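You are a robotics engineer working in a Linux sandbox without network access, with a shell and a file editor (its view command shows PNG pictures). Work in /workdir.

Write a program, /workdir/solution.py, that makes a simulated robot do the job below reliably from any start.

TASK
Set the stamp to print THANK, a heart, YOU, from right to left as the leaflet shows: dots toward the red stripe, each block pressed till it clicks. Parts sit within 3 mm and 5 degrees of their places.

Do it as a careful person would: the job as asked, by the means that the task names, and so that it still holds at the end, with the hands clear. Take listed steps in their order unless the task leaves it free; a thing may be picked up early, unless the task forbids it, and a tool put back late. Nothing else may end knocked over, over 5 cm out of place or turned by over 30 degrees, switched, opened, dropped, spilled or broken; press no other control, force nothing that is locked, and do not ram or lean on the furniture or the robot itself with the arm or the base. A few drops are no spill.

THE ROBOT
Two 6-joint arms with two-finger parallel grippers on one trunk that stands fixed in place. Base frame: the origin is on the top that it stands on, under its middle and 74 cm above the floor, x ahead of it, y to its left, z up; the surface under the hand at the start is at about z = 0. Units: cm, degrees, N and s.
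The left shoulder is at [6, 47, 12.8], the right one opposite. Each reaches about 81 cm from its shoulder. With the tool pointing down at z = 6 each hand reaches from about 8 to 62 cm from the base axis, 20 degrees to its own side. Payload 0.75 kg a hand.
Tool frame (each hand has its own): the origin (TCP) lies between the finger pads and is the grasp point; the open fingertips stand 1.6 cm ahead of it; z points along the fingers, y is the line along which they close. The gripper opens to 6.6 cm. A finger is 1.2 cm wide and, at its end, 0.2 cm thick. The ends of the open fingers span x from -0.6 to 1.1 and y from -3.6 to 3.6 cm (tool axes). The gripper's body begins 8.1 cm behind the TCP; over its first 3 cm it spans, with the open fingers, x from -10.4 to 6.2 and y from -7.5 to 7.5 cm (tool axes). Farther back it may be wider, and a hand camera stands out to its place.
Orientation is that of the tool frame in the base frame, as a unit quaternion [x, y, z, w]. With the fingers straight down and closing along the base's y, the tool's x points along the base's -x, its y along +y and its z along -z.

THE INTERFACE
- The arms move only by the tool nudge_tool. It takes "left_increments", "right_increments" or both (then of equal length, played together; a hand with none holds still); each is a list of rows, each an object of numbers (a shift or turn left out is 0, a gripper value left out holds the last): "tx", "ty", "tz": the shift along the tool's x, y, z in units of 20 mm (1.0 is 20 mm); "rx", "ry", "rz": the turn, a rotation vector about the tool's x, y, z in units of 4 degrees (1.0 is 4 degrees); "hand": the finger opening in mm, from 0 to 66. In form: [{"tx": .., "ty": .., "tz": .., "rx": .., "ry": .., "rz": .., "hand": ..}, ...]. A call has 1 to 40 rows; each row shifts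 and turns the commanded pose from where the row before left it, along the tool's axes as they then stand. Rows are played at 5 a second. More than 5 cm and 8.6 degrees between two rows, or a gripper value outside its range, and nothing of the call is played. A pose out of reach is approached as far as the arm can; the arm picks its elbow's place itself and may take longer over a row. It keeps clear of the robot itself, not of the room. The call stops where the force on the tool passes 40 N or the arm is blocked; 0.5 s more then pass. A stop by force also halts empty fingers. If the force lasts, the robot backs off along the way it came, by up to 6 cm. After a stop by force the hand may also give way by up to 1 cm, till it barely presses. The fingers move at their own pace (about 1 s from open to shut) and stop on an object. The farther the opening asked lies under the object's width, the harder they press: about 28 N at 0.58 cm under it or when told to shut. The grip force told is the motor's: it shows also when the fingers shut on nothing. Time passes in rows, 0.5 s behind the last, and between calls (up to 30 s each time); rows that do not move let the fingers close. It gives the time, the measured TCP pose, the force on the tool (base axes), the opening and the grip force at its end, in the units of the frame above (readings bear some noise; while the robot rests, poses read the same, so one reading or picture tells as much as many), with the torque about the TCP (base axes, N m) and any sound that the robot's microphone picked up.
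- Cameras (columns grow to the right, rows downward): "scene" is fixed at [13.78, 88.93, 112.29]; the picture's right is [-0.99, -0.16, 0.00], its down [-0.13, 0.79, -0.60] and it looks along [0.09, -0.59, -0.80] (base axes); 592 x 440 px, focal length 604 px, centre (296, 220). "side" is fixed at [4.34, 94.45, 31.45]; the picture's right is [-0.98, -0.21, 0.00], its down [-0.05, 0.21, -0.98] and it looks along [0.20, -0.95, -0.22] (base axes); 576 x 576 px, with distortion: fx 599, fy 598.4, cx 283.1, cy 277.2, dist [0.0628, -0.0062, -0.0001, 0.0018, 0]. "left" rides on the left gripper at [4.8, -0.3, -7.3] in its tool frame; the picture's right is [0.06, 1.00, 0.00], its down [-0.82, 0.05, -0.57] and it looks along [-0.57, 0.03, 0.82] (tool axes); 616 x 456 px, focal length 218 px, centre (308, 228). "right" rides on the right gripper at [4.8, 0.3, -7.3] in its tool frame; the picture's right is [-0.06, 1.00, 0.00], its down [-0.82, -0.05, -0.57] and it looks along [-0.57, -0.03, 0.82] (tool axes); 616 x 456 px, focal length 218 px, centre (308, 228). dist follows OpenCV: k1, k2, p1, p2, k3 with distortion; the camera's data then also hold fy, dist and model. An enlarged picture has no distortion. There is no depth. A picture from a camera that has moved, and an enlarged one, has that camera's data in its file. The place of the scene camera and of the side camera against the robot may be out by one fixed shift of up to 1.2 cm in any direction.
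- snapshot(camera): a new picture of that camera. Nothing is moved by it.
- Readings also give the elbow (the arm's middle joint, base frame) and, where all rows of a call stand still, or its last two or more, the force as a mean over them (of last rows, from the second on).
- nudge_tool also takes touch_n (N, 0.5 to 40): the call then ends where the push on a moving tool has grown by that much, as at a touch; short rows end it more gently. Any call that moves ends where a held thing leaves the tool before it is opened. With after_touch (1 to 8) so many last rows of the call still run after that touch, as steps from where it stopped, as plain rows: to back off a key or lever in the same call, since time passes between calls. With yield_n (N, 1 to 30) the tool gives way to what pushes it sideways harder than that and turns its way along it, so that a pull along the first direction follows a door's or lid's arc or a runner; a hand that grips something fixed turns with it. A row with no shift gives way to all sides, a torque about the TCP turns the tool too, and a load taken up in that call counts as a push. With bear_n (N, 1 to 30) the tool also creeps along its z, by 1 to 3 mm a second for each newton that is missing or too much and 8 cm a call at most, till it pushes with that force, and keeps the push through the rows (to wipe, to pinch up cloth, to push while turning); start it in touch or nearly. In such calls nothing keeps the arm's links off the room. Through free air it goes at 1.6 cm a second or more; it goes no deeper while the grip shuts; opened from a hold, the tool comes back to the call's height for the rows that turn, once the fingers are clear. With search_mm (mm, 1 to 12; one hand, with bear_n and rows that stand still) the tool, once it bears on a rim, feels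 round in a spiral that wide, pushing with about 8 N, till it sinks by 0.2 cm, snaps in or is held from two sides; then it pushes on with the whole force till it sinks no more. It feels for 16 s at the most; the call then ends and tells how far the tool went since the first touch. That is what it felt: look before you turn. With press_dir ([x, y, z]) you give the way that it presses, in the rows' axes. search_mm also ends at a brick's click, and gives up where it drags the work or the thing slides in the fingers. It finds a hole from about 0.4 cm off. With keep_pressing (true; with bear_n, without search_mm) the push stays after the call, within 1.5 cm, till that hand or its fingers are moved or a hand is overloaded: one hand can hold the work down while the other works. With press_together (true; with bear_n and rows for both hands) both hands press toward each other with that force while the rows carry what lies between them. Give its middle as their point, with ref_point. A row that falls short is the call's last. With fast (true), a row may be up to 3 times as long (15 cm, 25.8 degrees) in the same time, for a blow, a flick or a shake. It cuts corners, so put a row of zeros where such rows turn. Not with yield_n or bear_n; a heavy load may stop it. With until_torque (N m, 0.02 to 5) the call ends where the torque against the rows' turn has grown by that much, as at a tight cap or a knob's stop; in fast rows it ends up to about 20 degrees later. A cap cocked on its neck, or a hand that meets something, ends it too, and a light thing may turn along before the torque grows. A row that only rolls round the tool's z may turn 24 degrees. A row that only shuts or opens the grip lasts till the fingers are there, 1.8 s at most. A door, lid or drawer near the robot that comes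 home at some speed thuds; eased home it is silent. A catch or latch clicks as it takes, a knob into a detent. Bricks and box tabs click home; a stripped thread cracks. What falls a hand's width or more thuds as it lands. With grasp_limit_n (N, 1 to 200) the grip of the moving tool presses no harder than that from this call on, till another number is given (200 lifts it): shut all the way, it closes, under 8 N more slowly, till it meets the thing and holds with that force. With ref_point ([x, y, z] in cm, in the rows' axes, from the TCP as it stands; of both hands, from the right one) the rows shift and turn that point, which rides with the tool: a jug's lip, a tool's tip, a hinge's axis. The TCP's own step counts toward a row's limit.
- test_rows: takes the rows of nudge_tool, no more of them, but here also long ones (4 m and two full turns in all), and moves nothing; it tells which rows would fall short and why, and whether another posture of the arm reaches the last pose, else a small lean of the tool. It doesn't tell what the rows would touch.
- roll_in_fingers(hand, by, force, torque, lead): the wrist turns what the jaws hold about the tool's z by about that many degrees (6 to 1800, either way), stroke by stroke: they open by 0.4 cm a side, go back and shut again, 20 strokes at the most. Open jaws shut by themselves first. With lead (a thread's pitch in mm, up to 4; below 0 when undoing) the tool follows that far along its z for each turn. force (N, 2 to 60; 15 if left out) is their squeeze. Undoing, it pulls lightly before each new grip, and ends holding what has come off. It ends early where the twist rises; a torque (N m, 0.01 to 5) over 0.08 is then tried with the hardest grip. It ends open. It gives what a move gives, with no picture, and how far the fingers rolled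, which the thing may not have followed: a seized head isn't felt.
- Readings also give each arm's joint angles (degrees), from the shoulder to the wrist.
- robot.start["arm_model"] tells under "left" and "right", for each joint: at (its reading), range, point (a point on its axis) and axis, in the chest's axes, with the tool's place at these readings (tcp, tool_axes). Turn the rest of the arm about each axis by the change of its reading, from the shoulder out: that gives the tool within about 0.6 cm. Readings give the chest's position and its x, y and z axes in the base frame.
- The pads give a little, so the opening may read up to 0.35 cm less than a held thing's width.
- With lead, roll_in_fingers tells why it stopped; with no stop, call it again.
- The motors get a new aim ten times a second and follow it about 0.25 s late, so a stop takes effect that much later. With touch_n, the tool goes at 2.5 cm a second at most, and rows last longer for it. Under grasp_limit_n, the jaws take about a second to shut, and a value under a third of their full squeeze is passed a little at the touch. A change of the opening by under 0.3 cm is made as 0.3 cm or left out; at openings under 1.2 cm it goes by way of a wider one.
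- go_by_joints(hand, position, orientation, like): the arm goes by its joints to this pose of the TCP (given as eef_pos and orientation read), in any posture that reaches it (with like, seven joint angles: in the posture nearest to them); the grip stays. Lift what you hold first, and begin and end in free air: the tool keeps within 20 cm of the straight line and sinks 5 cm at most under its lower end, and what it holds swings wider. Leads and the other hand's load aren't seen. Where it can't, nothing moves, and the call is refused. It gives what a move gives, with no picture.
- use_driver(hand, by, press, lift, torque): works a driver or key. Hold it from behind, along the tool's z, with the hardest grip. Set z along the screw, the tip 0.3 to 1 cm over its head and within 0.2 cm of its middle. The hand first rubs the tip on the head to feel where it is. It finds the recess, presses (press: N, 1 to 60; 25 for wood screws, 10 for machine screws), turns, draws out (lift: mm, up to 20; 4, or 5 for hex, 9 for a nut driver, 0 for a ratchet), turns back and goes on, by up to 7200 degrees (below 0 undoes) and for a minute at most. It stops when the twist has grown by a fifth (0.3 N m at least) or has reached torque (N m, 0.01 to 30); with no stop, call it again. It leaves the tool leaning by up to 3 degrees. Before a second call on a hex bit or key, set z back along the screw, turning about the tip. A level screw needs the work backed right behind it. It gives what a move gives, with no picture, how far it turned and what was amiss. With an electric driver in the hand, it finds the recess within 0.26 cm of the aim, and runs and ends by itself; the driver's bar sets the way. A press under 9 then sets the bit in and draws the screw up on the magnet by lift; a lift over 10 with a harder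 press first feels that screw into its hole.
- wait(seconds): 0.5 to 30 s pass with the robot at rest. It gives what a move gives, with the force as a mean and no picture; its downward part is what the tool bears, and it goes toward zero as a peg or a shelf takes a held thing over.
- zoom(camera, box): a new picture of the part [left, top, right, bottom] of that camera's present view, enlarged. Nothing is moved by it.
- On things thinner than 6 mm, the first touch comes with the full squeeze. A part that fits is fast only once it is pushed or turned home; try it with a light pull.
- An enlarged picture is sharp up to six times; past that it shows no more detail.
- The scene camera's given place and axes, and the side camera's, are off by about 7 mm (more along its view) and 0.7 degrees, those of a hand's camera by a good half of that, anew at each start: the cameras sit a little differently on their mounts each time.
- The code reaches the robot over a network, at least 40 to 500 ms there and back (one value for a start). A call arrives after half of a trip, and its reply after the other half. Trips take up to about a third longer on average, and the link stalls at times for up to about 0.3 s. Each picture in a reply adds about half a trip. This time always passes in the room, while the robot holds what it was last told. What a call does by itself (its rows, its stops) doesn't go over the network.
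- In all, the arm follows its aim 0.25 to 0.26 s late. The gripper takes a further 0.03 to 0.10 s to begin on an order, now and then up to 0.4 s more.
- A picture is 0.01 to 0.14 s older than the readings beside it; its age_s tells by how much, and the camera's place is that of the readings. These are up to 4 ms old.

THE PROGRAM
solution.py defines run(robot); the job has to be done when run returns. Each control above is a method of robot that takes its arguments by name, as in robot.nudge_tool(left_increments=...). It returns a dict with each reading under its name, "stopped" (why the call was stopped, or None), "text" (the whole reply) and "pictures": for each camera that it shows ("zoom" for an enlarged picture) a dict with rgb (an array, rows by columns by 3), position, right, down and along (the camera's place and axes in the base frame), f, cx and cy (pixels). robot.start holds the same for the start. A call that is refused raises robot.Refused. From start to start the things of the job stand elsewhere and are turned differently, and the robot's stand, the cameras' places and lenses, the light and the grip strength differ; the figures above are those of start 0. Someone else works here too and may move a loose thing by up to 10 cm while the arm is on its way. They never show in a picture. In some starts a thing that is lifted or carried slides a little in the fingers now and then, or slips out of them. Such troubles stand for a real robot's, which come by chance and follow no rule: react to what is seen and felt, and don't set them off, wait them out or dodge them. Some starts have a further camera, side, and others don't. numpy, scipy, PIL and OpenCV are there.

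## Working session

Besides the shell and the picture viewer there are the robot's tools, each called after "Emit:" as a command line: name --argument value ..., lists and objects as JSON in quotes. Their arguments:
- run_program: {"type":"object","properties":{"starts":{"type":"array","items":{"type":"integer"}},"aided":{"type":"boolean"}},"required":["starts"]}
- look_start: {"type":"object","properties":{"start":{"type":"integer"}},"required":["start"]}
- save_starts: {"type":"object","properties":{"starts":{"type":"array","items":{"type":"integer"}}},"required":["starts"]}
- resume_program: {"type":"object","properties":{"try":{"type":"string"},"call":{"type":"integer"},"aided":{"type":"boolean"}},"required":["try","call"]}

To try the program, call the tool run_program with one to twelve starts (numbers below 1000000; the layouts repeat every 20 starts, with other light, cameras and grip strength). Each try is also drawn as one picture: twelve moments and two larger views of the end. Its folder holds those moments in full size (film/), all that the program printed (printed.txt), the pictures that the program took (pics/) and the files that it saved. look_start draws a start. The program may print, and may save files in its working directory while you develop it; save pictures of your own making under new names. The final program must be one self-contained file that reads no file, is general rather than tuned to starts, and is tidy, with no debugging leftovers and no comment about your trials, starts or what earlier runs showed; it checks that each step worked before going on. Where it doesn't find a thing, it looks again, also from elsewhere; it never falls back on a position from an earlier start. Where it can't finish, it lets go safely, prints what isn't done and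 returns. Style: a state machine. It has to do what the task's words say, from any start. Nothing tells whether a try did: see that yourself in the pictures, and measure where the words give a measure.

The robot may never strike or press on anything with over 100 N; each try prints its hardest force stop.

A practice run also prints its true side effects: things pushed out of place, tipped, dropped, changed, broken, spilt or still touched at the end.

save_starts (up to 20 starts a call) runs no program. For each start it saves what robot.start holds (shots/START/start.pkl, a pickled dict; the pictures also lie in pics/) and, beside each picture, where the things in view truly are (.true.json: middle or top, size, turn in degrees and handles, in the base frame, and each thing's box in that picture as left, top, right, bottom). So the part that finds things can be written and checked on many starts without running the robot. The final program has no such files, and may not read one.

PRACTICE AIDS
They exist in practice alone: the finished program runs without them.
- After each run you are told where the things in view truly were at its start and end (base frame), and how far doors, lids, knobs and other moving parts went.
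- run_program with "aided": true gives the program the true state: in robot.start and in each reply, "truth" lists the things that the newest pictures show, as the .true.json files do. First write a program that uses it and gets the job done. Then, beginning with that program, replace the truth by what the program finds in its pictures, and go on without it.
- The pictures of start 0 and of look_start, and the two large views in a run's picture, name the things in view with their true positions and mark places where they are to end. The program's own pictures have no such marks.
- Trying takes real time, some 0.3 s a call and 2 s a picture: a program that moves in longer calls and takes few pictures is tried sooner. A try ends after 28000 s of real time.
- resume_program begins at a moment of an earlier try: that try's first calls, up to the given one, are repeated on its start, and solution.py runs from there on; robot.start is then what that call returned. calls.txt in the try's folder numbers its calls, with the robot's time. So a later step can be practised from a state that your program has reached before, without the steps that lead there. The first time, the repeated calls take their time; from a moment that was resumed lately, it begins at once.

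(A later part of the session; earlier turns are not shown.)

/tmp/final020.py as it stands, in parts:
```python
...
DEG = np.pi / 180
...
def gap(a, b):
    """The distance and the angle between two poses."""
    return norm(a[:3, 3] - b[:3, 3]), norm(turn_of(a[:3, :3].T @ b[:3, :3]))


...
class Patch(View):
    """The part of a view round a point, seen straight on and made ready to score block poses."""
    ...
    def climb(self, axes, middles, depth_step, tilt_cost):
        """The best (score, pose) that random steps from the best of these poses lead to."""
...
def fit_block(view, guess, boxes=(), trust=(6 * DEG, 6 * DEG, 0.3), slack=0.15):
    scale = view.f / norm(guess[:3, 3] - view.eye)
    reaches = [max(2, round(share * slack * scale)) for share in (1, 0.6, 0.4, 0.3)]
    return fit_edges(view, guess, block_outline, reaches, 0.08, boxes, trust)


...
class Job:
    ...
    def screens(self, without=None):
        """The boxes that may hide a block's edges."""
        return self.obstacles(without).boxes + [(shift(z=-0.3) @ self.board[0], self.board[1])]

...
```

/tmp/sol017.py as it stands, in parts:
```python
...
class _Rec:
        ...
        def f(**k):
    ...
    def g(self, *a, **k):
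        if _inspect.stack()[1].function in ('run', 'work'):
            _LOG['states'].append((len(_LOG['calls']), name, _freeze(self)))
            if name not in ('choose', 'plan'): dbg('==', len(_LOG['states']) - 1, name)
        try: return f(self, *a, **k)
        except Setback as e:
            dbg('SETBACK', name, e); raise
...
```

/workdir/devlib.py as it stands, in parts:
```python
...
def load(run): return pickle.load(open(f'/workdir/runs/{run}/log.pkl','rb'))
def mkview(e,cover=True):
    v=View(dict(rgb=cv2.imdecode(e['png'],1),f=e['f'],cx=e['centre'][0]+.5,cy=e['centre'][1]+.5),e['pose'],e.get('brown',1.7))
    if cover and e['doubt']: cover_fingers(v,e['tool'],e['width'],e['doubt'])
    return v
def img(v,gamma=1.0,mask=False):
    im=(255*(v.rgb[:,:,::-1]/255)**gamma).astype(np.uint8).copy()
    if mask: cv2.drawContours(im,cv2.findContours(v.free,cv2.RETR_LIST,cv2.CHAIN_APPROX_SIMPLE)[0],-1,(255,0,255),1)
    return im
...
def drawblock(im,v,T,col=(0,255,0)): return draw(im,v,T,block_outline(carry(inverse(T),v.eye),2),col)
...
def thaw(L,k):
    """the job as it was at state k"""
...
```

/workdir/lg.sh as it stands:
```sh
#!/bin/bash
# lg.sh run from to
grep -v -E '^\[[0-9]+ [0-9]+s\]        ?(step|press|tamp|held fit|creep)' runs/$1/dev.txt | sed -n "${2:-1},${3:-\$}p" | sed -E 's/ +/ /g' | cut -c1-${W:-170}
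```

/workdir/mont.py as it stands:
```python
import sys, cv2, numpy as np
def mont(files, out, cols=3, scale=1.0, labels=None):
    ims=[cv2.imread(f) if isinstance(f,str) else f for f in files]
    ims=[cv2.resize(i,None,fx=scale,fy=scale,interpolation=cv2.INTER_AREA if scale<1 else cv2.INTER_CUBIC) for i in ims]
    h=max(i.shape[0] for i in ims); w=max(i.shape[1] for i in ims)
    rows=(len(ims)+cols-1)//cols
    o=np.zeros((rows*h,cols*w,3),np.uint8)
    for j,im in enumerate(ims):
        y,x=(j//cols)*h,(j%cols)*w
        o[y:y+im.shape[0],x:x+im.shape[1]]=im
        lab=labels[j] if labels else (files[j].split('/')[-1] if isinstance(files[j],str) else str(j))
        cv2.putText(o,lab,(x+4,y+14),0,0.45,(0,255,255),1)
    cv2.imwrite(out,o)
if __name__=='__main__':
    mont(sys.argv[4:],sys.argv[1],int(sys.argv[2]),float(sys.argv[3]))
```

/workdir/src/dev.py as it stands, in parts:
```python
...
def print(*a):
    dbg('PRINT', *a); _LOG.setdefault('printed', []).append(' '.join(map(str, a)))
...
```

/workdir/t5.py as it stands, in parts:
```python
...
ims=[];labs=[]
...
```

```bash
cd /workdir; grep -B11 -A8 "SETBACK" runs/020_start85/dev.txt | sed -E 's/ +/ /g' | cut -c1-130; echo; ./lg.sh 020_start84 | grep -n -E "search|survey|nothing|new block|SET |approach False" | cut -c1-100 | tail -75
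```

```text
[354 527s] == 73 pick
[354 527s] pick A right lean 0 2.4 4.4 3.04 goal None
[359 541s] view 97 A [34.53 3.75 2.16] [ 0. -0. 1.] tilt 0 A
[360 541s] approach True False 0.08 0.3 True
[362 542s] near (array([-0.01, -0.03, 0. ]), 0)
[363 544s] creep [-0.25 -0.32 0.81] [12. 20.8 0.5]
[364 544s] creep [0.44 0.65 0.7 ] [12. 20.4 -0.2]
[365 546s] creep [0.45 0.14 3.25] [2. 3.6 0.4]
[366 546s] creep [ 0.47 -0.3 -1.49] [-1. -2.8 0. ]
[367 547s] creep [-0.23 -0.18 -5.52] [-10.9 -17.8 -1.3]
[367 547s] at [-0.02 -0.02 -0.55] gripped 4.39
[369 550s] SETBACK pick the fingers didn't close on the block
[369 550s] == 74 recover
[370 550s] == 76 examine
[375 561s] view 100 A [34.69 3.67 2.14] [0. 0. 1.] tilt 0 A
[375 561s] == 79 pick
[375 561s] pick A right lean 0 2.4 4.4 3.03 goal None
[380 572s] view 101 A [34.52 3.82 2.18] [ 0. -0. 1.] tilt 0 A
[381 572s] approach True False 0.23 0.1 True
[383 574s] near (array([ 0.01, -0.03, 0.01]), 0)

7:[100 150s] new block 0.81 [ 22.6 -19.37 1.66]
8:[100 150s] new block 0.81 [22.16 20.52 2.31]
9:[100 150s] new block 0.78 [ 22.52 -24.42 2.32]
10:[100 150s] new block 0.76 [24.34 15.88 1.48]
11:[100 150s] new block 0.76 [14.69 15.59 2.03]
12:[100 150s] new block 0.84 [ 27.3 -26.76 1.69]
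13:[100 150s] new block 0.79 [ 7.73 -12.93 0.91]
14:[100 150s] new block 0.8 [14.44 20.74 2.23]
15:[100 150s] new block 0.71 [14.9 33.79 0.8 ]
16:[100 150s] new block 0.88 [29.25 31.51 1.74]
17:[100 150s] new block 0.63 [ 18.02 -10.96 4.41]
18:[100 150s] new block 0.61 [17.97 -6.97 4.46]
19:[100 150s] new block 0.61 [ 8.24 -31.68 0.8 ]
20:[100 150s] new block 0.51 [ 8.69 -34.64 1.28]
21:[100 150s] new block 0.48 [17.64 6.72 3.91]
36:[124 215s] view 38 nothing at [17.64 6.72 3.91]
37:[127 219s] view 39 nothing at [17.64 6.72 3.91]
39:[132 230s] view 40 nothing at [17.97 -6.97 4.46]
40:[135 234s] view 41 nothing at [17.97 -6.97 4.46]
42:[138 239s] view 42 nothing at [ 18.02 -10.96 4.41]
43:[141 243s] view 43 nothing at [ 18.02 -10.96 4.41]
55:[163 283s] view 50 nothing at [ 8.27 -31.59 0.86]
59:[175 298s] view 54 nothing at [ 8.39 -31.61 0.98]
61:[178 302s] view 55 nothing at [ 8.69 -34.64 1.28]
64:[183 311s] view 56 nothing at [ 8.69 -34.64 1.28]
98:[257 416s] SET T
118:[300 463s] SET H
133:[336 523s] view 90 nothing at [26.13 1.49 2.29]
134:[336 523s] approach False False 0.0 0.0 True
136:[341 535s] view 91 nothing at [26.13 1.49 2.29]
137:[344 539s] view 92 nothing at [26.13 1.49 2.29]
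138:[344 539s] == 70 search
139:[353 556s] new block 0.89 [30.38 8.41 2.18]
140:[353 556s] new block 0.46 [17.96 6.84 3.92]
141:[353 556s] new block 0.45 [17.95 3.91 3.91]
142:[353 556s] new block 0.48 [17.7 1.3 3.93]
144:[356 565s] view 96 nothing at [17.96 6.84 3.92]
145:[359 569s] view 97 nothing at [17.96 6.84 3.92]
147:[362 573s] view 98 nothing at [17.95 3.91 3.91]
148:[365 577s] view 99 nothing at [17.95 3.91 3.91]
152:[371 584s] view 101 nothing at [17.7 1.3 3.93]
153:[374 588s] view 102 nothing at [17.7 1.3 3.93]
156:[382 605s] view 104 nothing at [ 8.27 -31.56 0.88]
160:[394 622s] view 108 nothing at [ 8.39 -31.57 0.99]
192:[470 729s] SET A
221:[538 811s] SET N
273:[643 950s] SET K
317:[745 1086s] SET heart
333:[773 1128s] view 193 nothing at [ 8.48 -31.48 1.17]
338:[777 1138s] == 160 search
339:[777 1138s] == 161 survey
340:[815 1198s] new block 0.5 [ 8.68 -34.66 1.22]
341:[815 1198s] new block 0.48 [17.66 6.2 3.92]
343:[818 1233s] view 208 nothing at [17.66 6.2 3.92]
344:[821 1236s] view 209 nothing at [17.66 6.2 3.92]
347:[829 1253s] view 211 nothing at [ 8.45 -31.5 0.98]
351:[841 1270s] view 215 nothing at [ 8.38 -31.58 0.98]
353:[844 1274s] view 216 nothing at [ 8.68 -34.66 1.22]
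356:[849 1283s] view 217 nothing at [ 8.68 -34.66 1.22]
368:[874 1322s] view 226 nothing at [ 8.41 -31.57 1.02]
369:[874 1322s] == 174 search
370:[874 1322s] == 175 survey
371:[912 1386s] new block 0.46 [ 8.72 -35.55 0.8 ]
372:[912 1386s] new block 0.5 [17.58 2.77 3.93]
373:[912 1386s] new block 0.46 [17.58 6.58 3.93]
375:[915 1421s] view 239 nothing at [17.58 6.58 3.93]
376:[918 1425s] view 240 nothing at [17.58 6.58 3.93]
378:[921 1428s] view 241 nothing at [17.58 2.77 3.93]
379:[924 1432s] view 242 nothing at [17.58 2.77 3.93]
386:[944 1463s] view 248 nothing at [ 8.36 -31.59 0.95]
388:[947 1467s] view 249 nothing at [ 8.72 -35.55 0.8 ]
389:[950 1470s] view 250 nothing at [ 8.72 -35.55 0.8 ]
437:[1055 1608s] SET Y
457:[1104 1668s] SET O
529:[1259 1882s] SET U
```

```bash
cd /workdir; ./lg.sh 020_start84 | sed -n '317,436p' | grep -v -E "held|holder|overview|near|down" | cut -c1-120
```

```text
[745 1086s] SET heart
[745 1086s] == 151 pick
[745 1086s] pick None right lean 15 2.4 4.4 2.01 goal [28.34 -0.5 1.7 ]
[748 1093s] < test_rows None ["right hand would fall short: row 33 (row 33: the arm would meet the robot's body; short b
[748 1093s] no way
[748 1093s] == 153 pick
[748 1093s] pick None right lean 30 2.4 4.4 1.91 goal [26.37 -2.52 1.7 ]
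[751 1103s] view 185 None [ 8.34 -31.65 0.91] [ 0.98 0.17 -0. ] tilt 0 None
[752 1103s] approach True False 0.12 0.36 True
[755 1107s] == 155 examine
[758 1111s] view 188 None [ 8.25 -31.59 0.85] [ 0.98 0.18 -0. ] tilt 0 None
[761 1114s] view 189 None [ 8.44 -31.57 1.02] [0.99 0.17 0. ] tilt 0 None
[764 1118s] view 190 None [ 8.42 -31.53 1.03] [0.99 0.16 0. ] tilt 0 None
[767 1121s] view 191 None [ 8.39 -31.58 0.97] [ 0.99 0.17 -0. ] tilt 0 None
[770 1124s] view 192 None [ 8.48 -31.48 1.17] [ 0.99 0.17 -0. ] tilt 0 None
[773 1128s] view 193 nothing at [ 8.48 -31.48 1.17]
[773 1128s] == 158 pick
[773 1128s] pick None right lean 38 2.4 4.4 2.65 goal [26.37 -2.52 2.2 ]
[776 1138s] view 194 None [ 8.38 -31.55 0.9 ] [ 0.97 0.16 -0.2 ] tilt 12 None
[777 1138s] approach True False 0.3 11.55 False
[777 1138s] == 160 search
[777 1138s] == 161 survey
[815 1198s] new block 0.5 [ 8.68 -34.66 1.22]
[815 1198s] new block 0.48 [17.66 6.2 3.92]
[815 1198s] == 163 examine
[818 1233s] view 208 nothing at [17.66 6.2 3.92]
[821 1236s] view 209 nothing at [17.66 6.2 3.92]
[821 1236s] == 165 examine
[826 1250s] view 210 None [ 8.45 -31.5 0.98] [0.98 0.17 0. ] tilt 0 None
[829 1253s] view 211 nothing at [ 8.45 -31.5 0.98]
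[832 1258s] view 212 None [ 8.37 -31.62 0.95] [ 0.99 0.16 -0. ] tilt 0 None
[835 1263s] view 213 None [ 8.43 -31.52 1.03] [0.99 0.16 0. ] tilt 0 None
[838 1266s] view 214 None [ 8.38 -31.58 0.98] [0.99 0.17 0. ] tilt 0 None
[841 1270s] view 215 nothing at [ 8.38 -31.58 0.98]
[841 1270s] == 167 examine
[844 1274s] view 216 nothing at [ 8.68 -34.66 1.22]
[845 1274s] < test_rows None ["right hand would fall short: row 7, 8, 9, 10 (row 7: the arm would meet the robot's body;
[846 1274s] < test_rows None ["right hand would fall short: row 27, 28, 29, 30, 31, 32, 33, 34, 35, 36 (row 27: the arm 
[849 1283s] view 217 nothing at [ 8.68 -34.66 1.22]
[849 1283s] == 170 pick
[849 1283s] pick None right lean 30 2.4 4.4 1.91 goal [28.37 -2.5 1.7 ]
[852 1294s] view 218 None [ 8.38 -31.67 0.9 ] [ 0.99 0.16 -0. ] tilt 0 None
[853 1294s] approach True False 0.12 0.18 True
[856 1298s] == 172 examine
[859 1302s] view 221 None [ 8.28 -31.57 0.9 ] [ 0.99 0.17 -0. ] tilt 0 None
[862 1305s] view 222 None [ 8.41 -31.57 1.01] [0.99 0.17 0. ] tilt 0 None
[865 1310s] view 223 None [ 8.39 -31.65 0.91] [ 0.99 0.16 -0. ] tilt 0 None
[868 1315s] view 224 None [ 8.43 -31.51 1.02] [0.99 0.17 0. ] tilt 0 None
[871 1319s] view 225 None [ 8.41 -31.57 1.02] [ 0.99 0.17 -0. ] tilt 0 None
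[874 1322s] view 226 nothing at [ 8.41 -31.57 1.02]
[874 1322s] == 174 search
[874 1322s] == 175 survey
[912 1386s] new block 0.46 [ 8.72 -35.55 0.8 ]
[912 1386s] new block 0.5 [17.58 2.77 3.93]
[912 1386s] new block 0.46 [17.58 6.58 3.93]
[912 1386s] == 177 examine
[915 1421s] view 239 nothing at [17.58 6.58 3.93]
[918 1425s] view 240 nothing at [17.58 6.58 3.93]
[918 1425s] == 179 examine
[921 1428s] view 241 nothing at [17.58 2.77 3.93]
[924 1432s] view 242 nothing at [17.58 2.77 3.93]
[924 1432s] == 181 examine
[929 1445s] view 243 None [ 8.31 -31.57 0.93] [ 0.99 0.17 -0. ] tilt 0 None
[932 1449s] view 244 None [ 8.43 -31.57 1. ] [ 0.99 0.17 -0. ] tilt 0 None
[935 1452s] view 245 None [ 8.44 -31.53 1.07] [0.99 0.17 0. ] tilt 0 None
[938 1456s] view 246 None [ 8.4 -31.62 1. ] [0.99 0.17 0. ] tilt 0 None
[941 1459s] view 247 None [ 8.36 -31.59 0.95] [ 0.99 0.16 -0. ] tilt 0 None
[944 1463s] view 248 nothing at [ 8.36 -31.59 0.95]
[944 1463s] == 183 examine
[947 1467s] view 249 nothing at [ 8.72 -35.55 0.8 ]
[950 1470s] view 250 nothing at [ 8.72 -35.55 0.8 ]
[950 1470s] == 186 pick
[950 1470s] pick None right lean 15 2.4 4.4 2.11 goal [26.37 -2.52 1.7 ]
[951 1470s] < test_rows None ["right hand would fall short: row 27 (row 27: the arm would meet the robot's body; short b
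[951 1470s] no way
[951 1470s] == 188 pick
[951 1470s] pick None right lean 30 2.4 4.4 1.97 goal [28.37 -2.5 1.7 ]
[954 1478s] view 251 None [ 8.37 -31.61 0.94] [ 0.99 0.16 -0. ] tilt 0 None
[955 1478s] approach True False 0.03 0.18 True
[963 1488s] at [ 0.01 0.02 -0.02] gripped 2.28
[964 1490s] == 189 carry_on
[978 1509s] view 257 Y [28.37 -2.62 1.71] [ 0.51 -0.86 0. ] tilt 0 Y
[978 1509s] == 193 pick
[978 1509s] pick Y right lean 45 2.4 4.4 1.25 goal [26.32 1.48 2.2 ]
[981 1513s] view 258 Y [28.37 -2.61 1.69] [ 0.52 -0.86 -0. ] tilt 0 Y
[982 1513s] approach True False 0.02 0.33 True
[992 1524s] at [-0.04 -0.21 0.05] gripped 2.28
[993 1526s] == 194 carry_on
[1007 1545s] view 264 Y [26.38 1.63 2.2 ] [0. 0. 1.] tilt 0 Y
[1007 1545s] == 198 pick
[1007 1545s] pick Y left lean 0 2.4 4.4 0.97 goal None
[1012 1556s] view 265 Y [26.36 1.64 2.21] [-0. -0. 1.] tilt 0 Y
[1013 1556s] approach True False 0.03 0.12 True
[1021 1566s] at [ 0.07 -0.04 0.01] gripped 2.28
[1022 1568s] == 199 carry_on
[1026 1574s] == 201 line_up
[1030 1579s] == 202 enter
[1044 1595s] == 203 press
[1051 1603s] < nudge_tool None ['heard: snap']
[1055 1608s] == 204 inspect
```

```bash
cd /workdir; cat > t36.py <<'E'
from devlib import *
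L=load('020_start84'); ims=[];lab=[]
for n in (185,187,220,253,193,194):
    e=L['views'][n]; v=mkview(e); job=thaw(L,e['state']+(1 if n!=253 else 0)); g=job.block.pose; im=img(v,.8,False); drawblock(im,v,g,(255,0,0))
    rng = np.random.default_rng(0)
    axes = Rotation.from_rotvec(rng.normal(size=(3000, 3)) * 7 * DEG).as_matrix() @ g[:3, :3]
    score, frame = Patch(v, g[:3, 3], 9).climb(axes, g[:3, 3] + rng.normal(size=(3000, 3)) * 0.3, 0.12, 0.0)
    fits=[fit_block(v,s,job.screens(job.block),slack=.12) for s in (g,frame)]
    print(n,round(score,2),[(round(f.share,2),f.count,np.round(gap(f.pose,g),2)) for f in fits])
    ims.append(im); lab.append(f"{e['n']} c{e['call']} {e['by']}")
mont(ims,'v/a.jpg',3,.8,lab)
E
python3 t36.py; grep -c "near None" runs/01[78]_*/dev.txt runs/020_*/dev.txt | grep -v ":0"; grep -h "near " runs/01[78]_*/dev.txt runs/020_*/dev.txt | wc -l
```

```text
185 0.49 [(np.float64(0.79), 129, array([0.05, 0.04])), (np.float64(0.62), 108, array([0.58, 0.07]))]
187 0.46 [(np.float64(0.64), 101, array([0.1 , 0.03])), (np.float64(0.47), 82, array([0.77, 0.12]))]
220 0.44 [(np.float64(0.61), 96, array([0.08, 0.03])), (np.float64(0.49), 83, array([0.5 , 0.07]))]
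253 0.46 [(np.float64(0.71), 115, array([0.13, 0.02])), (np.float64(0.51), 90, array([0.37, 0.15]))]
193 0.51 [(np.float64(0.41), 65, array([0.11, 0.02])), (np.float64(0.21), 31, array([1.37, 0.5 ]))]
194 0.84 [(np.float64(0.75), 113, array([0.01, 0.01])), (np.float64(0.52), 78, array([0.66, 0.08]))]
runs/017_start65/dev.txt:1
runs/018_start83/dev.txt:1
runs/020_start84/dev.txt:2
runs/020_start85/dev.txt:5
736
```

View /workdir/v/a.jpg

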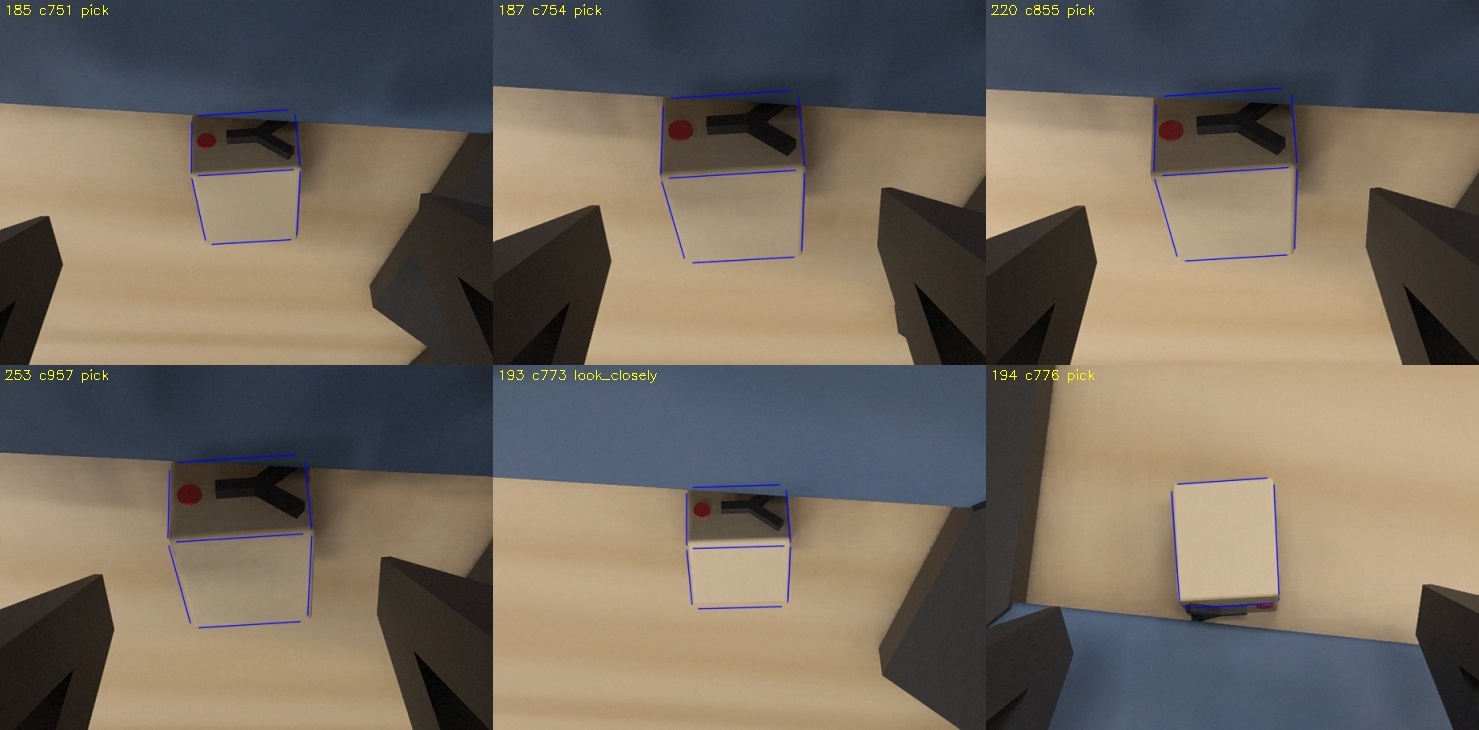

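```bash
cd /workdir && ls && diff solution.py /tmp/final020.py && echo same && wc solution.py && python3 lint.py
```

```text
body.py
build.py
cal005.pkl
calls.py
devlib.py
e1.py
e2.py
e3.py
ed.py
fits005.pkl
inject.py
lg.sh
lint.py
mkset.py
mont.py
moved.py
pics
runs
shots
show.py
solution.py
src
start0
steps.py
summ.sh
t1.py
t10.py
t11.py
t12.py
t13.py
t14.py
t15.py
t16.py
t17.py
t18.py
t19.py
t2.py
t20.py
t21.py
t22.py
t23.py
t24.py
t25.py
t26.py
t27.py
t28.py
t29.py
t3.py
t30.py
t31.py
t32.py
t33.py
t34.py
t35.py
t36.py
t4.out
t4.py
t5.py
t6.py
t7.py
t8.py
t9.py
v
v0.py
x1.py
x2.py
x3.py
x4.py
xlib.py
same
 1923 11885 94841 solution.py
unused in block_outline {'_reach'}
unused def run
attrs never read set()
0 long lines
False False False
```

```bash
cd /workdir && sed -n 1,520p solution.py
```

```text
"""Sets the type of a stamp: THANK, a heart, YOU, from right to left, dots toward the red stripe.

The arms are calibrated against their own fingers and the holder. Each block is then found and
read with the hand cameras, stood up if it lies, lined up with its pocket by sight and pressed
home. Lengths are in cm, angles in radians, and poses are 4 x 4 matrices in the base frame.
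"""
from collections import namedtuple
from contextlib import suppress
from itertools import combinations, islice, product

import cv2
import numpy as np
from scipy.optimize import least_squares
from scipy.spatial.transform import Rotation

MESSAGE = ("T", "H", "A", "N", "K", "heart", "Y", "O", "U")

# A block's axes: x across its thin side, y from the dot to the letter's head, z out of the letter.
BLOCK = np.array([0.9, 1.2, 1.4])  # half sizes
RELIEF = 0.2
# The holder's axes lie in its top: x toward the first pocket, y away from the stripe, z up.
HOLDER = np.array([11.2, 3.0, 1.1])
POCKET = np.array([0.94, 1.24])
POCKET_DEPTH = 1.0
PITCH = 2.2
BOARD_TOP = 0.8
HOLDER_TOP = BOARD_TOP + 2 * HOLDER[2]

DEG = np.pi / 180
X, Y, Z = np.eye(3)


# ---------------------------------------------------------------- geometry

def turn(vector):
    return cv2.Rodrigues(np.array(vector, float))[0]


def turn_of(matrix):
    return Rotation.from_matrix(matrix[:3, :3]).as_rotvec()


def pose(axes=np.eye(3), at=(0, 0, 0)):
    result = np.eye(4)
    result[:3, :3], result[:3, 3] = axes, at
    return result


def shift(x=0.0, y=0.0, z=0.0):
    return pose(at=(x, y, z))


def inverse(frame):
    return pose(frame[:3, :3].T, -frame[:3, :3].T @ frame[:3, 3])


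def carry(frame, points):
    return np.asarray(points, float) @ frame[:3, :3].T + frame[:3, 3]


def norm(vectors):
    return np.linalg.norm(vectors, axis=-1)


def unit(vectors):
    return vectors / (norm(vectors)[..., None] + 1e-12)


def wrap(angle):
    return (angle + np.pi) % (2 * np.pi) - np.pi


def heading(angle):
    return np.array([np.cos(angle), np.sin(angle), 0.0])


def bearing_of(vector):
    return np.arctan2(vector[1], vector[0])


def gap(a, b):
    """The distance and the angle between two poses."""
    return norm(a[:3, 3] - b[:3, 3]), norm(turn_of(a[:3, :3].T @ b[:3, :3]))


def box_distance(points, frame, half):
    beyond = np.abs((points - frame[:3, 3]) @ frame[:3, :3]) - half
    return norm(np.maximum(beyond, 0)) + np.minimum(beyond.max(-1), 0)


def rod_distance(points, a, b, radius):
    a, b = np.asarray(a, float), np.asarray(b, float)
    share = np.clip((points - a) @ (b - a) / ((b - a) @ (b - a)), 0, 1)
    return norm(points - a - share[..., None] * (b - a)) - radius


def box_hides(eye, points, frame, half):
    """Whether the box lies between the eye and each of the points."""
    start = (eye - frame[:3, 3]) @ frame[:3, :3]
    rays = (points - eye) @ frame[:3, :3] + 1e-9
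    low, high = (-half - start) / rays, (half - start) / rays
    enters, leaves = np.minimum(low, high).max(-1), np.maximum(low, high).min(-1)
    return (enters < leaves) & (enters < 1) & (leaves > 0)


# ---------------------------------------------------------------- pictures and edge fitting

def blurred(image, sigma):
    return cv2.GaussianBlur(image.astype(np.float32), (0, 0), sigma)


def camera_pose(picture):
    u, _, vt = np.linalg.svd(np.column_stack([picture["right"], picture["down"], picture["along"]]))
    return pose(u @ vt, picture["position"])


class View:
    """A picture, the pose of its camera, and a mask of what the hand's own fingers leave free."""

    def __init__(self, picture, frame, brown=1.7):
        self.rgb = picture["rgb"].astype(np.float32)
        self.pose = frame
        self.brown = brown  # the holder's red over its green, to this camera
        self.f = picture["f"]
        self.centre = np.array([picture["cx"], picture["cy"]]) - 0.5
        self.size = np.array(self.rgb.shape[1::-1])
        self.free = np.ones(self.rgb.shape[:2], np.uint8)

    @property
    def eye(self):
        return self.pose[:3, 3]

    def project(self, points):
        local = (np.asarray(points, float) - self.eye) @ self.pose[:3, :3]
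        return self.centre + self.f * local[..., :2] / np.maximum(local[..., 2:], 1e-3)

    def on_plane(self, pixels, height):
        flat = (np.asarray(pixels, float) - self.centre) / self.f
        rays = flat @ self.pose[:3, :2].T + self.pose[:3, 2]
        return self.eye + rays * (height - self.eye[2]) / np.minimum(rays[..., 2:], -1e-3)

    def sample(self, pixels, image=None):
        image = self.rgb if image is None else image
        where = pixels.reshape(len(pixels), -1, 2).astype(np.float32)
        values = cv2.remap(image, where, None, cv2.INTER_LINEAR, borderMode=cv2.BORDER_REPLICATE)
        return values.reshape(pixels.shape[:-1] + image.shape[2:])

    def shows(self, pixels, margin=2):
        inside = ((pixels >= margin) & (pixels <= self.size - 1 - margin)).all(-1)
        index = np.clip(pixels, 0, self.size - 1).astype(int)
        return inside & (self.free[index[..., 1], index[..., 0]] > 0)

    def cover(self, corners):
        outline = cv2.convexHull(np.clip(self.project(corners), -2e4, 2e4).astype(np.int32))
        cv2.fillConvexPoly(self.free, outline, 0)


# An edge runs from a to b. Crossing it toward `out`, the colour changes as `tint` says.
Edge = namedtuple("Edge", "a b out tint")
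Fit = namedtuple("Fit", "pose share count weight")
ANY_CHANGE, LESS_RED, BLUER, DARKER, BRIGHTER = (0, 0, 0), (-1, 1, 0), (-1, 0, 1), (-0.5, -0.3, -0.2), (0.2, 0.3, 0.5)


def edge_points(edges, spacing):
    a, b, out, tint = (np.array(column, float) for column in zip(*edges))
    counts = np.maximum(4, norm(b - a) / spacing).astype(int)
    which = np.repeat(np.arange(len(edges)), counts)
    share = np.concatenate([(np.arange(n) + 0.5) / n for n in counts])[:, None]
    return a[which] + share * (b - a)[which], unit(b - a)[which], out[which], tint[which]


def find_edges(view, pixels, normals, tints, reach):
    """Where the colour changes most as expected along each normal, and whether it does at all."""
    steps = np.arange(-reach - 1, reach + 1.01, 0.5)
    lines = pixels[:, None] + steps[:, None] * normals[:, None]
    sideways = 1.5 * normals[:, None, ::-1] * (1, -1)
    profile = sum(view.sample(lines + k * sideways) for k in (-1, 0, 1)) / 3
    level = (profile[:, 4:] + profile[:, :-4]) / 2 if reach >= 8 else profile.mean(1, keepdims=True)
    change = (profile[:, 4:] - profile[:, :-4]) / (level + 10)
    strength = np.where(tints.any(1)[:, None], (change * tints[:, None]).sum(2), 2 * norm(change))
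    best = strength.argmax(1)
    inner = np.clip(best, 1, strength.shape[1] - 2)
    before, peak, after = (strength[np.arange(len(best)), inner + k] for k in (-1, 0, 1))
    offsets = steps[2:-2][inner] + 0.25 * (before - after) / np.minimum(before - 2 * peak + after, -1e-6)
    return pixels + offsets[:, None] * normals, (best == inner) & (peak > 0.12)


def fit_edges(view, frame, outline, reaches, spacing, boxes=(), trust=(np.inf,) * 3):
    """Moves a thing's pose till its edges lie on those in the picture.

    outline(eye, reach) lists the edges to use, boxes may hide some of them, and trust tells how
    far the given pose may be out (tilt, turn about the upright, distance).
    """
    guess, pull = frame, np.repeat(1 / np.square(trust), (2, 1, 3))
    fit = Fit(frame, 0.0, 0, np.zeros((6, 6)))
    for reach in reaches:
        points, along, out, tints = edge_points(outline(carry(inverse(frame), view.eye), reach), spacing)
        placed = carry(frame, points)
        pixels = view.project(placed)
        seen = view.shows(pixels)
        for box in boxes:
            seen &= ~box_hides(view.eye, placed, *box)
        if seen.sum() < 12:
            return Fit(frame, 0.0, 0, fit.weight)
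        points, pixels = points[seen], pixels[seen]
        normals = unit(view.project(carry(frame, points + 0.01 * along[seen])) - pixels)[:, ::-1] * (1, -1)
        outward = view.project(carry(frame, points + 0.01 * out[seen])) - pixels
        normals *= np.where((outward * normals).sum(1) < 0, -1, 1)[:, None]
        found, good = find_edges(view, pixels, normals, tints[seen], reach)
        good &= view.shows(found)
        points, found, normals = points[good], found[good], normals[good]
        for step in range(6):
            placed = carry(frame, points)
            local = (placed - view.eye) @ view.pose[:3, :3]
            errors = ((view.project(placed) - found) * normals).sum(1)
            slopes = np.column_stack([normals, -(normals * local[:, :2]).sum(1) / local[:, 2]])
            slopes = view.f / local[:, 2:] * slopes @ view.pose[:3, :3].T
            slopes = np.hstack([np.cross(placed - frame[:3, 3], slopes), slopes])
            scale = max(0.7, reach / (2 + step))
            weights = 1 / (1 + (errors / scale) ** 2) ** 2 / (3 * scale) ** 2
            weight = slopes.T @ (slopes * weights[:, None])
            strayed = np.r_[turn_of(frame @ inverse(guess)), frame[:3, 3] - guess[:3, 3]]
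            move = -np.linalg.solve(weight + np.diag(pull + np.repeat([30, 0.1], 3)),
                                    slopes.T @ (weights * errors) + pull * strayed)
            frame = pose(turn(move[:3]) @ frame[:3, :3], frame[:3, 3] + move[3:])
        count = int((np.abs(errors) < 1.2).sum())
        fit = Fit(frame, count / seen.sum(), count, weight)
    return fit


# ---------------------------------------------------------------- the fingers, as a hand camera sees them

FINGERTIP = 1.55


def finger_section(width, side, back, grow=0.0):
    """The corners of a finger's cross section, so far back from its tip, in the tool's axes."""
    xs = (0.855 + 0.21 * back + grow, -0.155 - 0.352 * back - grow)
    ys = (width / 2 + 0.1 * back - grow, width / 2 + 0.16 + 0.422 * back + grow)
    return np.array([(x, side * y, FINGERTIP - back + grow) for x, y in product(xs, ys)])


def finger_outline(width):
    edges = []
    for side in (-1, 1):
        tip, root = finger_section(width, side, 0), finger_section(width, side, 2.5)
        edges += [Edge(tip[0], tip[2], -side * Y, BRIGHTER), Edge(tip[2], root[2], -side * Y, BRIGHTER),
                  Edge(tip[1], root[1], Z, BRIGHTER)]
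    return lambda _eye, _reach: edges


def cover_fingers(view, tool, width, grow):
    for side in (-1, 1):
        blade = [finger_section(width, side, back, grow) for back in (0, 6.3)]
        root = [(x, side * (width / 2 + y), z) for x, y, z in product((-2.2, 2.4), (0.4, 3.6), (-3.4, -6))]
        view.cover(carry(tool, np.vstack(blade)))
        view.cover(carry(tool, root))


# ---------------------------------------------------------------- the holder

def pocket_pose(holder, index):
    """The middle of a pocket's mouth."""
    return holder @ shift(x=(len(MESSAGE) // 2 - index) * PITCH)


def seat_pose(holder, index):
    """The pose of a block that is home in this pocket."""
    return pocket_pose(holder, index) @ shift(z=BLOCK[2] - POCKET_DEPTH)


def block_box(frame):
    return frame, BLOCK + RELIEF * Z


def holder_box(holder):
    return holder @ shift(z=-HOLDER[2]), HOLDER


def seated_boxes(holder, filled):
    return [block_box(seat_pose(holder, index)) for index in range(filled)]


def holder_outline(eye, reach):
    """The stripe and the rim; the pockets, which all look alike, only once the pose is near."""
    length, width, _ = HOLDER
    edges = []
    for side in (-1, 1):
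        y, x = -2.2 + 0.3 * side, 10.47 * side
        edges += [Edge((-10.4, y, 0.04), (10.4, y, 0.04), side * Y, LESS_RED),
                  Edge((x, -2.5, 0.04), (x, -1.9, 0.04), side * X, LESS_RED)]
        if side * eye[1] < width:
            edges.append(Edge((-length, side * width, 0), (length, side * width, 0), side * Y, BLUER))
        if side * eye[0] < length:
            edges.append(Edge((side * length, -width, 0), (side * length, width, 0), side * X, BLUER))
        if reach < 8:
            for index in range(len(MESSAGE)):
                middle = pocket_pose(np.eye(4), index)[0, 3]
                x, y = middle + side * POCKET[0], side * POCKET[1]
                edges += [Edge((x, -1.1, 0), (x, 1.1, 0), -side * X, DARKER),
                          Edge((middle - 0.8, y, 0), (middle + 0.8, y, 0), -side * Y, DARKER)]
    return edges


def fit_holder(view, guess, filled, reaches=(24, 14, 8, 5, 3, 2), trust=(8 * DEG, 8 * DEG, 3)):
    return fit_edges(view, guess, holder_outline, reaches, 0.3, seated_boxes(guess, filled), trust)


def find_holder(view, filled, expected=None):
    """The fit of the holder with so many pockets filled, found by its red stripe or near the expected pose, or None."""
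    red, green, blue = np.moveaxis(blurred(view.rgb, 0.7) + 6, 2, 0)
    mask = (red > 2 * green) & (blue > 0.7 * green) & (red > 45) & (view.free > 0)
    count, labels = cv2.connectedComponents(mask.astype(np.uint8))
    slides = () if expected is None else (0, -PITCH, PITCH)
    fits = [fit_holder(view, expected @ shift(x=slide), filled) for slide in slides]
    for label in range(1, count):
        pixels = np.argwhere(labels == label)[:, ::-1]
        if len(pixels) < 30:
            continue
        points = view.on_plane(pixels, HOLDER_TOP)[:, :2]
        along = np.linalg.eigh(np.cov(points.T))[1][:, 1]
        spread = (points - points.mean(0)) @ along
        if not 16 < np.ptp(spread) < 27:
            continue
        middle = points.mean(0) + along * (spread.max() + spread.min()) / 2
        for yaw in bearing_of(along) + np.array([0, np.pi]):
            guess = pose(turn(yaw * Z), (*middle, HOLDER_TOP)) @ shift(y=2.2)
            fits += [fit_holder(view, guess @ shift(x=slide), filled, (12, 8, 5, 3, 2)) for slide in (0, -1, 1)]
    good = [fit for fit in fits if fit.share > 0.65 and fit.count > 200 - 13 * filled]
    return max(good, key=lambda fit: fit.count * fit.share, default=None)


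def brownness(view, holder):
    pixels = view.project(carry(holder, [(x, y, 0) for x, y in product(range(-10, 11), (-1.6, 1.7, 2.2, 2.6))]))
    red, green, _ = (view.sample(pixels, blurred(view.rgb, 0.7)) + 3)[view.shows(pixels)].T
    return np.median(red / green)


def level(holder):
    """The holder's pose laid flat on the board."""
    return pose(turn(bearing_of(holder[:3, 0]) * Z), (*holder[:2, 3], HOLDER_TOP))


# ---------------------------------------------------------------- finding blocks

ROUNDING = 0.08
CORNERS = np.array(list(product((-1, 1), repeat=3)))
FACES = np.vstack([np.eye(3), -np.eye(3)])
SEAMS = np.array([(a, b) for a, b in combinations(FACES, 2) if a @ b == 0])  # each edge, by its two faces
SEAM_POINTS = BLOCK * (SEAMS.sum(1)[:, None] + np.cross(SEAMS[:, 0], SEAMS[:, 1])[:, None] * [[-0.6], [0], [0.6]])
FACE_POINTS = BLOCK * np.array([[face + 0.75 * (a * np.roll(face, 1) + b * np.roll(face, 2))
                                 for a, b in product((-1, 1), repeat=2)] for face in FACES])
STANCES = (np.eye(3), turn(np.pi / 2 * Y), turn(np.pi / 2 * X))
SLIGHT_LEANS = [18 * DEG * axis for axis in (0 * Z, X, -X, Y, -Y)]
STEEP_LEANS = [38 * DEG * heading(way) for way in np.arange(0, 360, 45) * DEG]


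def block_outline(eye, _reach):
    """The edges of a block that an eye sees, which is given in the block's axes."""
    edges = []
    for a, b in SEAMS:
        along, middle = np.cross(a, b), (a + b) * (BLOCK - ROUNDING)
        facing = sorted(unit(eye - face * BLOCK) @ face for face in (a, b))
        if facing[1] > 0 and not 0 < facing[0] < 0.15:
            out = unit(a + b if facing[0] > 0 else np.cross(along, eye - middle))
            out *= np.sign(out @ (a + b))
            middle, half = middle + ROUNDING * out, along * (BLOCK - 0.15)
            edges.append(Edge(middle - half, middle + half, out, ANY_CHANGE))
    return edges


def edge_field(rgb, free):
    """The sharp edges of a picture, faint or strong alike, as vectors at twice their normal's angle."""
    logs = np.log(blurred(rgb, 0.7) + 12)
    layers = np.dstack([logs.mean(2), 1.2 * (logs[..., 0] - logs[..., 2])])
    field = ((np.gradient(layers, axis=1) + 1j * np.gradient(layers, axis=0)) ** 2).sum(2)
    size = np.sqrt(np.abs(field))
    ridge = np.maximum(size - blurred(size, 2), 0)
    field *= ridge / (0.7 * cv2.dilate(ridge, np.ones((3, 3))) + 0.3 * ridge + 0.006) / (size ** 2 + 1e-9)
    return np.dstack([field.real, field.imag]) * cv2.erode(free.astype(np.uint8), np.ones((5, 5)))[..., None]


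def beige(rgb, brown):
    red, green, blue = np.moveaxis(blurred(rgb, 0.7) + 3, 2, 0)
    lit = red > 0.22 * np.percentile(red, 98)
    return lit & (red > 1.02 * blue) & (red < 0.93 * brown * green) & (green > 0.98 * blue)


class Patch(View):
    """The part of a view round a point, seen straight on and made ready to score block poses."""

    def __init__(self, view, at, span, scale=12):
        along, distance, count = unit(at - view.eye), norm(at - view.eye), int(span * scale)
        right = unit(np.cross(view.pose[:3, 1], along))
        axes = np.column_stack([right, np.cross(along, right), along])
        pixels = view.project(at + (np.indices((count, count)).T - (count - 1) / 2) / scale @ axes[:, :2].T)
        rgb = view.sample(pixels, blurred(view.rgb, 0.4 * view.f / distance / scale))
        super().__init__({"rgb": rgb, "f": scale * distance, "cx": count / 2, "cy": count / 2}, pose(axes, view.eye))
        self.free = view.shows(pixels).astype(np.uint8)
        field, colour = edge_field(rgb, self.free), blurred(beige(rgb, view.brown) | (self.free == 0), 1)
        layers = ([blurred(field, sigma) * (0.6 + sigma), colour, self.free] for sigma in (2, 0.8))
        self.coarse, self.fine = (np.dstack(maps).astype(np.float32) for maps in layers)

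    def scores(self, maps, axes, middles):
        """How well a block in each of these poses would explain the edges and colours."""
        facing = np.einsum("ni,nij->nj", self.eye - middles, axes) @ FACES.T - np.tile(BLOCK, 2)
        facing = np.maximum(facing / norm(self.eye - middles)[:, None], 0)
        sides = facing[:, (SEAMS @ FACES.T).argmax(2)]
        points = np.vstack([SEAM_POINTS.reshape(-1, 3), FACE_POINTS.reshape(-1, 3)])
        pixels = self.project(points @ axes.transpose(0, 2, 1) + middles[:, None])
        values = self.sample(pixels, maps)
        seams, faces = values[:, :36].reshape(-1, 12, 3, 4).mean(2), values[:, 36:].reshape(-1, 6, 4, 4).mean(2)
        runs = (pixels[:, 2:36:3] - pixels[:, :36:3]) @ np.array([1, 1j]) + 1e-6
        matches = -((seams[..., 0] - 1j * seams[..., 1]) * (runs / np.abs(runs)) ** 2).real
        weights = np.abs(runs) * np.where(sides.min(2) > 0, np.minimum(3 * sides.min(2), 0.7), sides.max(2) > 0)
        edges = (weights * matches).sum(1) / (weights * (0.3 + 0.7 * seams[..., 3])).sum(1)
        return edges * (facing * faces[..., 2]).sum(1) / facing.sum(1)

    def climb(self, axes, middles, depth_step, tilt_cost):
        """The best (score, pose) that random steps from the best of these poses lead to."""
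        rng, scores = np.random.default_rng(0), self.scores(self.coarse, axes, middles)
        for spread in (1, 1, 1, 0.8, 0.6, 0.45, 0.3, 0.2):
            order = np.argsort(-scores)[:int(3 + 12 * spread)]
            picks = np.r_[order, rng.choice(order, 300)]
            moves = rng.normal(size=(len(picks), 6)) * spread * (np.arange(len(picks)) >= len(order))[:, None]
            axes = Rotation.from_rotvec(moves[:, :3] * (4, 4, 6) * DEG).as_matrix() @ axes[picks]
            middles = middles[picks] + moves[:, 3:] * (0.12, 0.12, depth_step) @ self.pose[:3, :3].T
            maps = self.coarse if spread > 0.7 else self.fine
            scores = self.scores(maps, axes, middles) * (1 - tilt_cost * tilt_of(axes))
        return scores.max(), pose(axes[scores.argmax()], middles[scores.argmax()])


def tilt_of(frame):
    """How far a block is from resting flat on one of its faces."""
    return np.arccos(np.minimum(np.abs(frame[..., 2, :3]).max(-1), 1))


def half_height(frame):
    return np.abs(frame[2, :3]) @ BLOCK


def guess_blocks(view, near, radius, floor, leans=(0 * Z,)):
    """Likely poses of a block within the radius of a point, as (score, pose), the best first.

    floor(points) tells the height that a block would rest on; leans are the tilts to start from.
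    """
    patch, steps = Patch(view, near, 2 * radius + 7), np.arange(-radius, radius + 0.01, 0.33)
    spots = near + np.array([(x, y, 0) for x, y in product(steps, steps) if np.hypot(x, y) <= radius])
    guesses = []
    for stance, lean in product(STANCES, leans):
        around = np.mean([floor(spots + 2 * norm(lean) * way) for way in (X, -X, Y, -Y)], 0)
        spots[:, 2] = half_height(stance) + around + 0.4 * norm(lean)
        turned = np.array([turn(lean) @ turn(yaw * Z) @ stance for yaw in np.arange(0, 180, 12) * DEG])
        guesses.append(patch.climb(np.repeat(turned, len(spots), 0), np.tile(spots, (len(turned), 1)), 0.0, 0.3))
    return sorted(guesses, key=lambda guess: -guess[0])


def fit_block(view, guess, boxes=(), trust=(6 * DEG, 6 * DEG, 0.3), slack=0.15):
    scale = view.f / norm(guess[:3, 3] - view.eye)
    reaches = [max(2, round(share * slack * scale)) for share in (1, 0.6, 0.4, 0.3)]
    return fit_edges(view, guess, block_outline, reaches, 0.08, boxes, trust)


def squared(frame, axis):
    """The pose turned so that the nearest of its axes lies along this one."""
    nearest = frame[:3, np.abs(axis @ frame[:3, :3]).argmax()]
    lean = np.cross(nearest * np.sign(nearest @ axis), axis)
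    return pose(turn(unit(lean) * np.arcsin(norm(lean))) @ frame[:3, :3], frame[:3, 3])


def rested(view, fit, boxes):
    """A fitted pose laid flat, if it is nearly so and the picture agrees."""
    if tilt_of(fit.pose) > 11 * DEG:
        return fit.pose
    flat = fit_block(view, squared(fit.pose, Z), boxes, trust=(0.3 * DEG, 6 * DEG, 0.3))
    return squared(flat.pose, Z) if flat.share > fit.share - 0.2 or tilt_of(fit.pose) < 5 * DEG else fit.pose


def is_pocket(view, frame, floor):
    """Whether what fits like a block on the holder has the colour of the holder's empty pockets."""
    pixels = view.project(carry(frame, BLOCK * list(product(np.linspace(-0.7, 0.7, 5), repeat=3))))
    red, green, _ = (view.sample(pixels, blurred(view.rgb, 1)) + 3).T
    return floor(frame[:3, 3]) > BOARD_TOP and np.median(red / green) > 0.885 * view.brown


def locate_block(view, near, floor, boxes, expected=(), radius=1.7):
    """The exact pose of the resting block that a close picture shows near a point, or None."""
    patch = Patch(view, near, 10)
    likely = [patch.climb(frame[None, :3, :3], frame[None, :3, 3], 0.1, 0.3) for frame in expected]
    likely = [(score + 0.05, frame) for score, frame in likely]
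    best, best_merit = None, 0.0
    for leans in (SLIGHT_LEANS, STEEP_LEANS):
        for score, guess in guess_blocks(view, near, radius, floor, leans)[:6] + likely:
            fit = fit_block(view, guess, boxes)
            merit = fit.share + score - 0.3 * tilt_of(fit.pose) - 0.2 * gap(fit.pose, guess)[0]
            plausible = score > 0.35 and fit.share > max(0.58, 1.16 - score) and fit.count > 70
            if plausible and merit > best_merit and not is_pocket(view, fit.pose, floor):
                best, best_merit = fit, merit
        if best_merit > 1.3:
            break
    return None if best is None else rested(view, best, boxes)


def track_block(view, guess, boxes):
    """The exact pose of a resting block that is near the guessed one, or None."""
    rng = np.random.default_rng(0)
    axes = Rotation.from_rotvec(rng.normal(size=(3000, 3)) * 7 * DEG).as_matrix() @ guess[:3, :3]
    score, frame = Patch(view, guess[:3, 3], 9).climb(axes, guess[:3, 3] + rng.normal(size=(3000, 3)) * 0.3, 0.12, 0.0)
    fits = [fit_block(view, start, boxes, slack=0.12) for start in (guess, frame, pose(guess[:3, :3], frame[:3, 3]))]
    fit = max(fits, key=lambda fit: fit.share + fit.count / 500 - gap(fit.pose, guess)[1])
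    return rested(view, fit, boxes) if score > 0.35 and fit.share > 0.62 and fit.count > 60 else None


def overflow(view, frame):
    """The share of a band round a block's outline that still has the block's colour."""
    masks = []
    for grow in (-0.15, 0.04, 0.2):
        outline = cv2.convexHull(view.project(carry(frame, CORNERS * (BLOCK + grow))).astype(np.int32))
        masks.append(cv2.fillConvexPoly(np.zeros(view.free.shape, np.uint8), outline, 1))
    if not masks[0].any():
```

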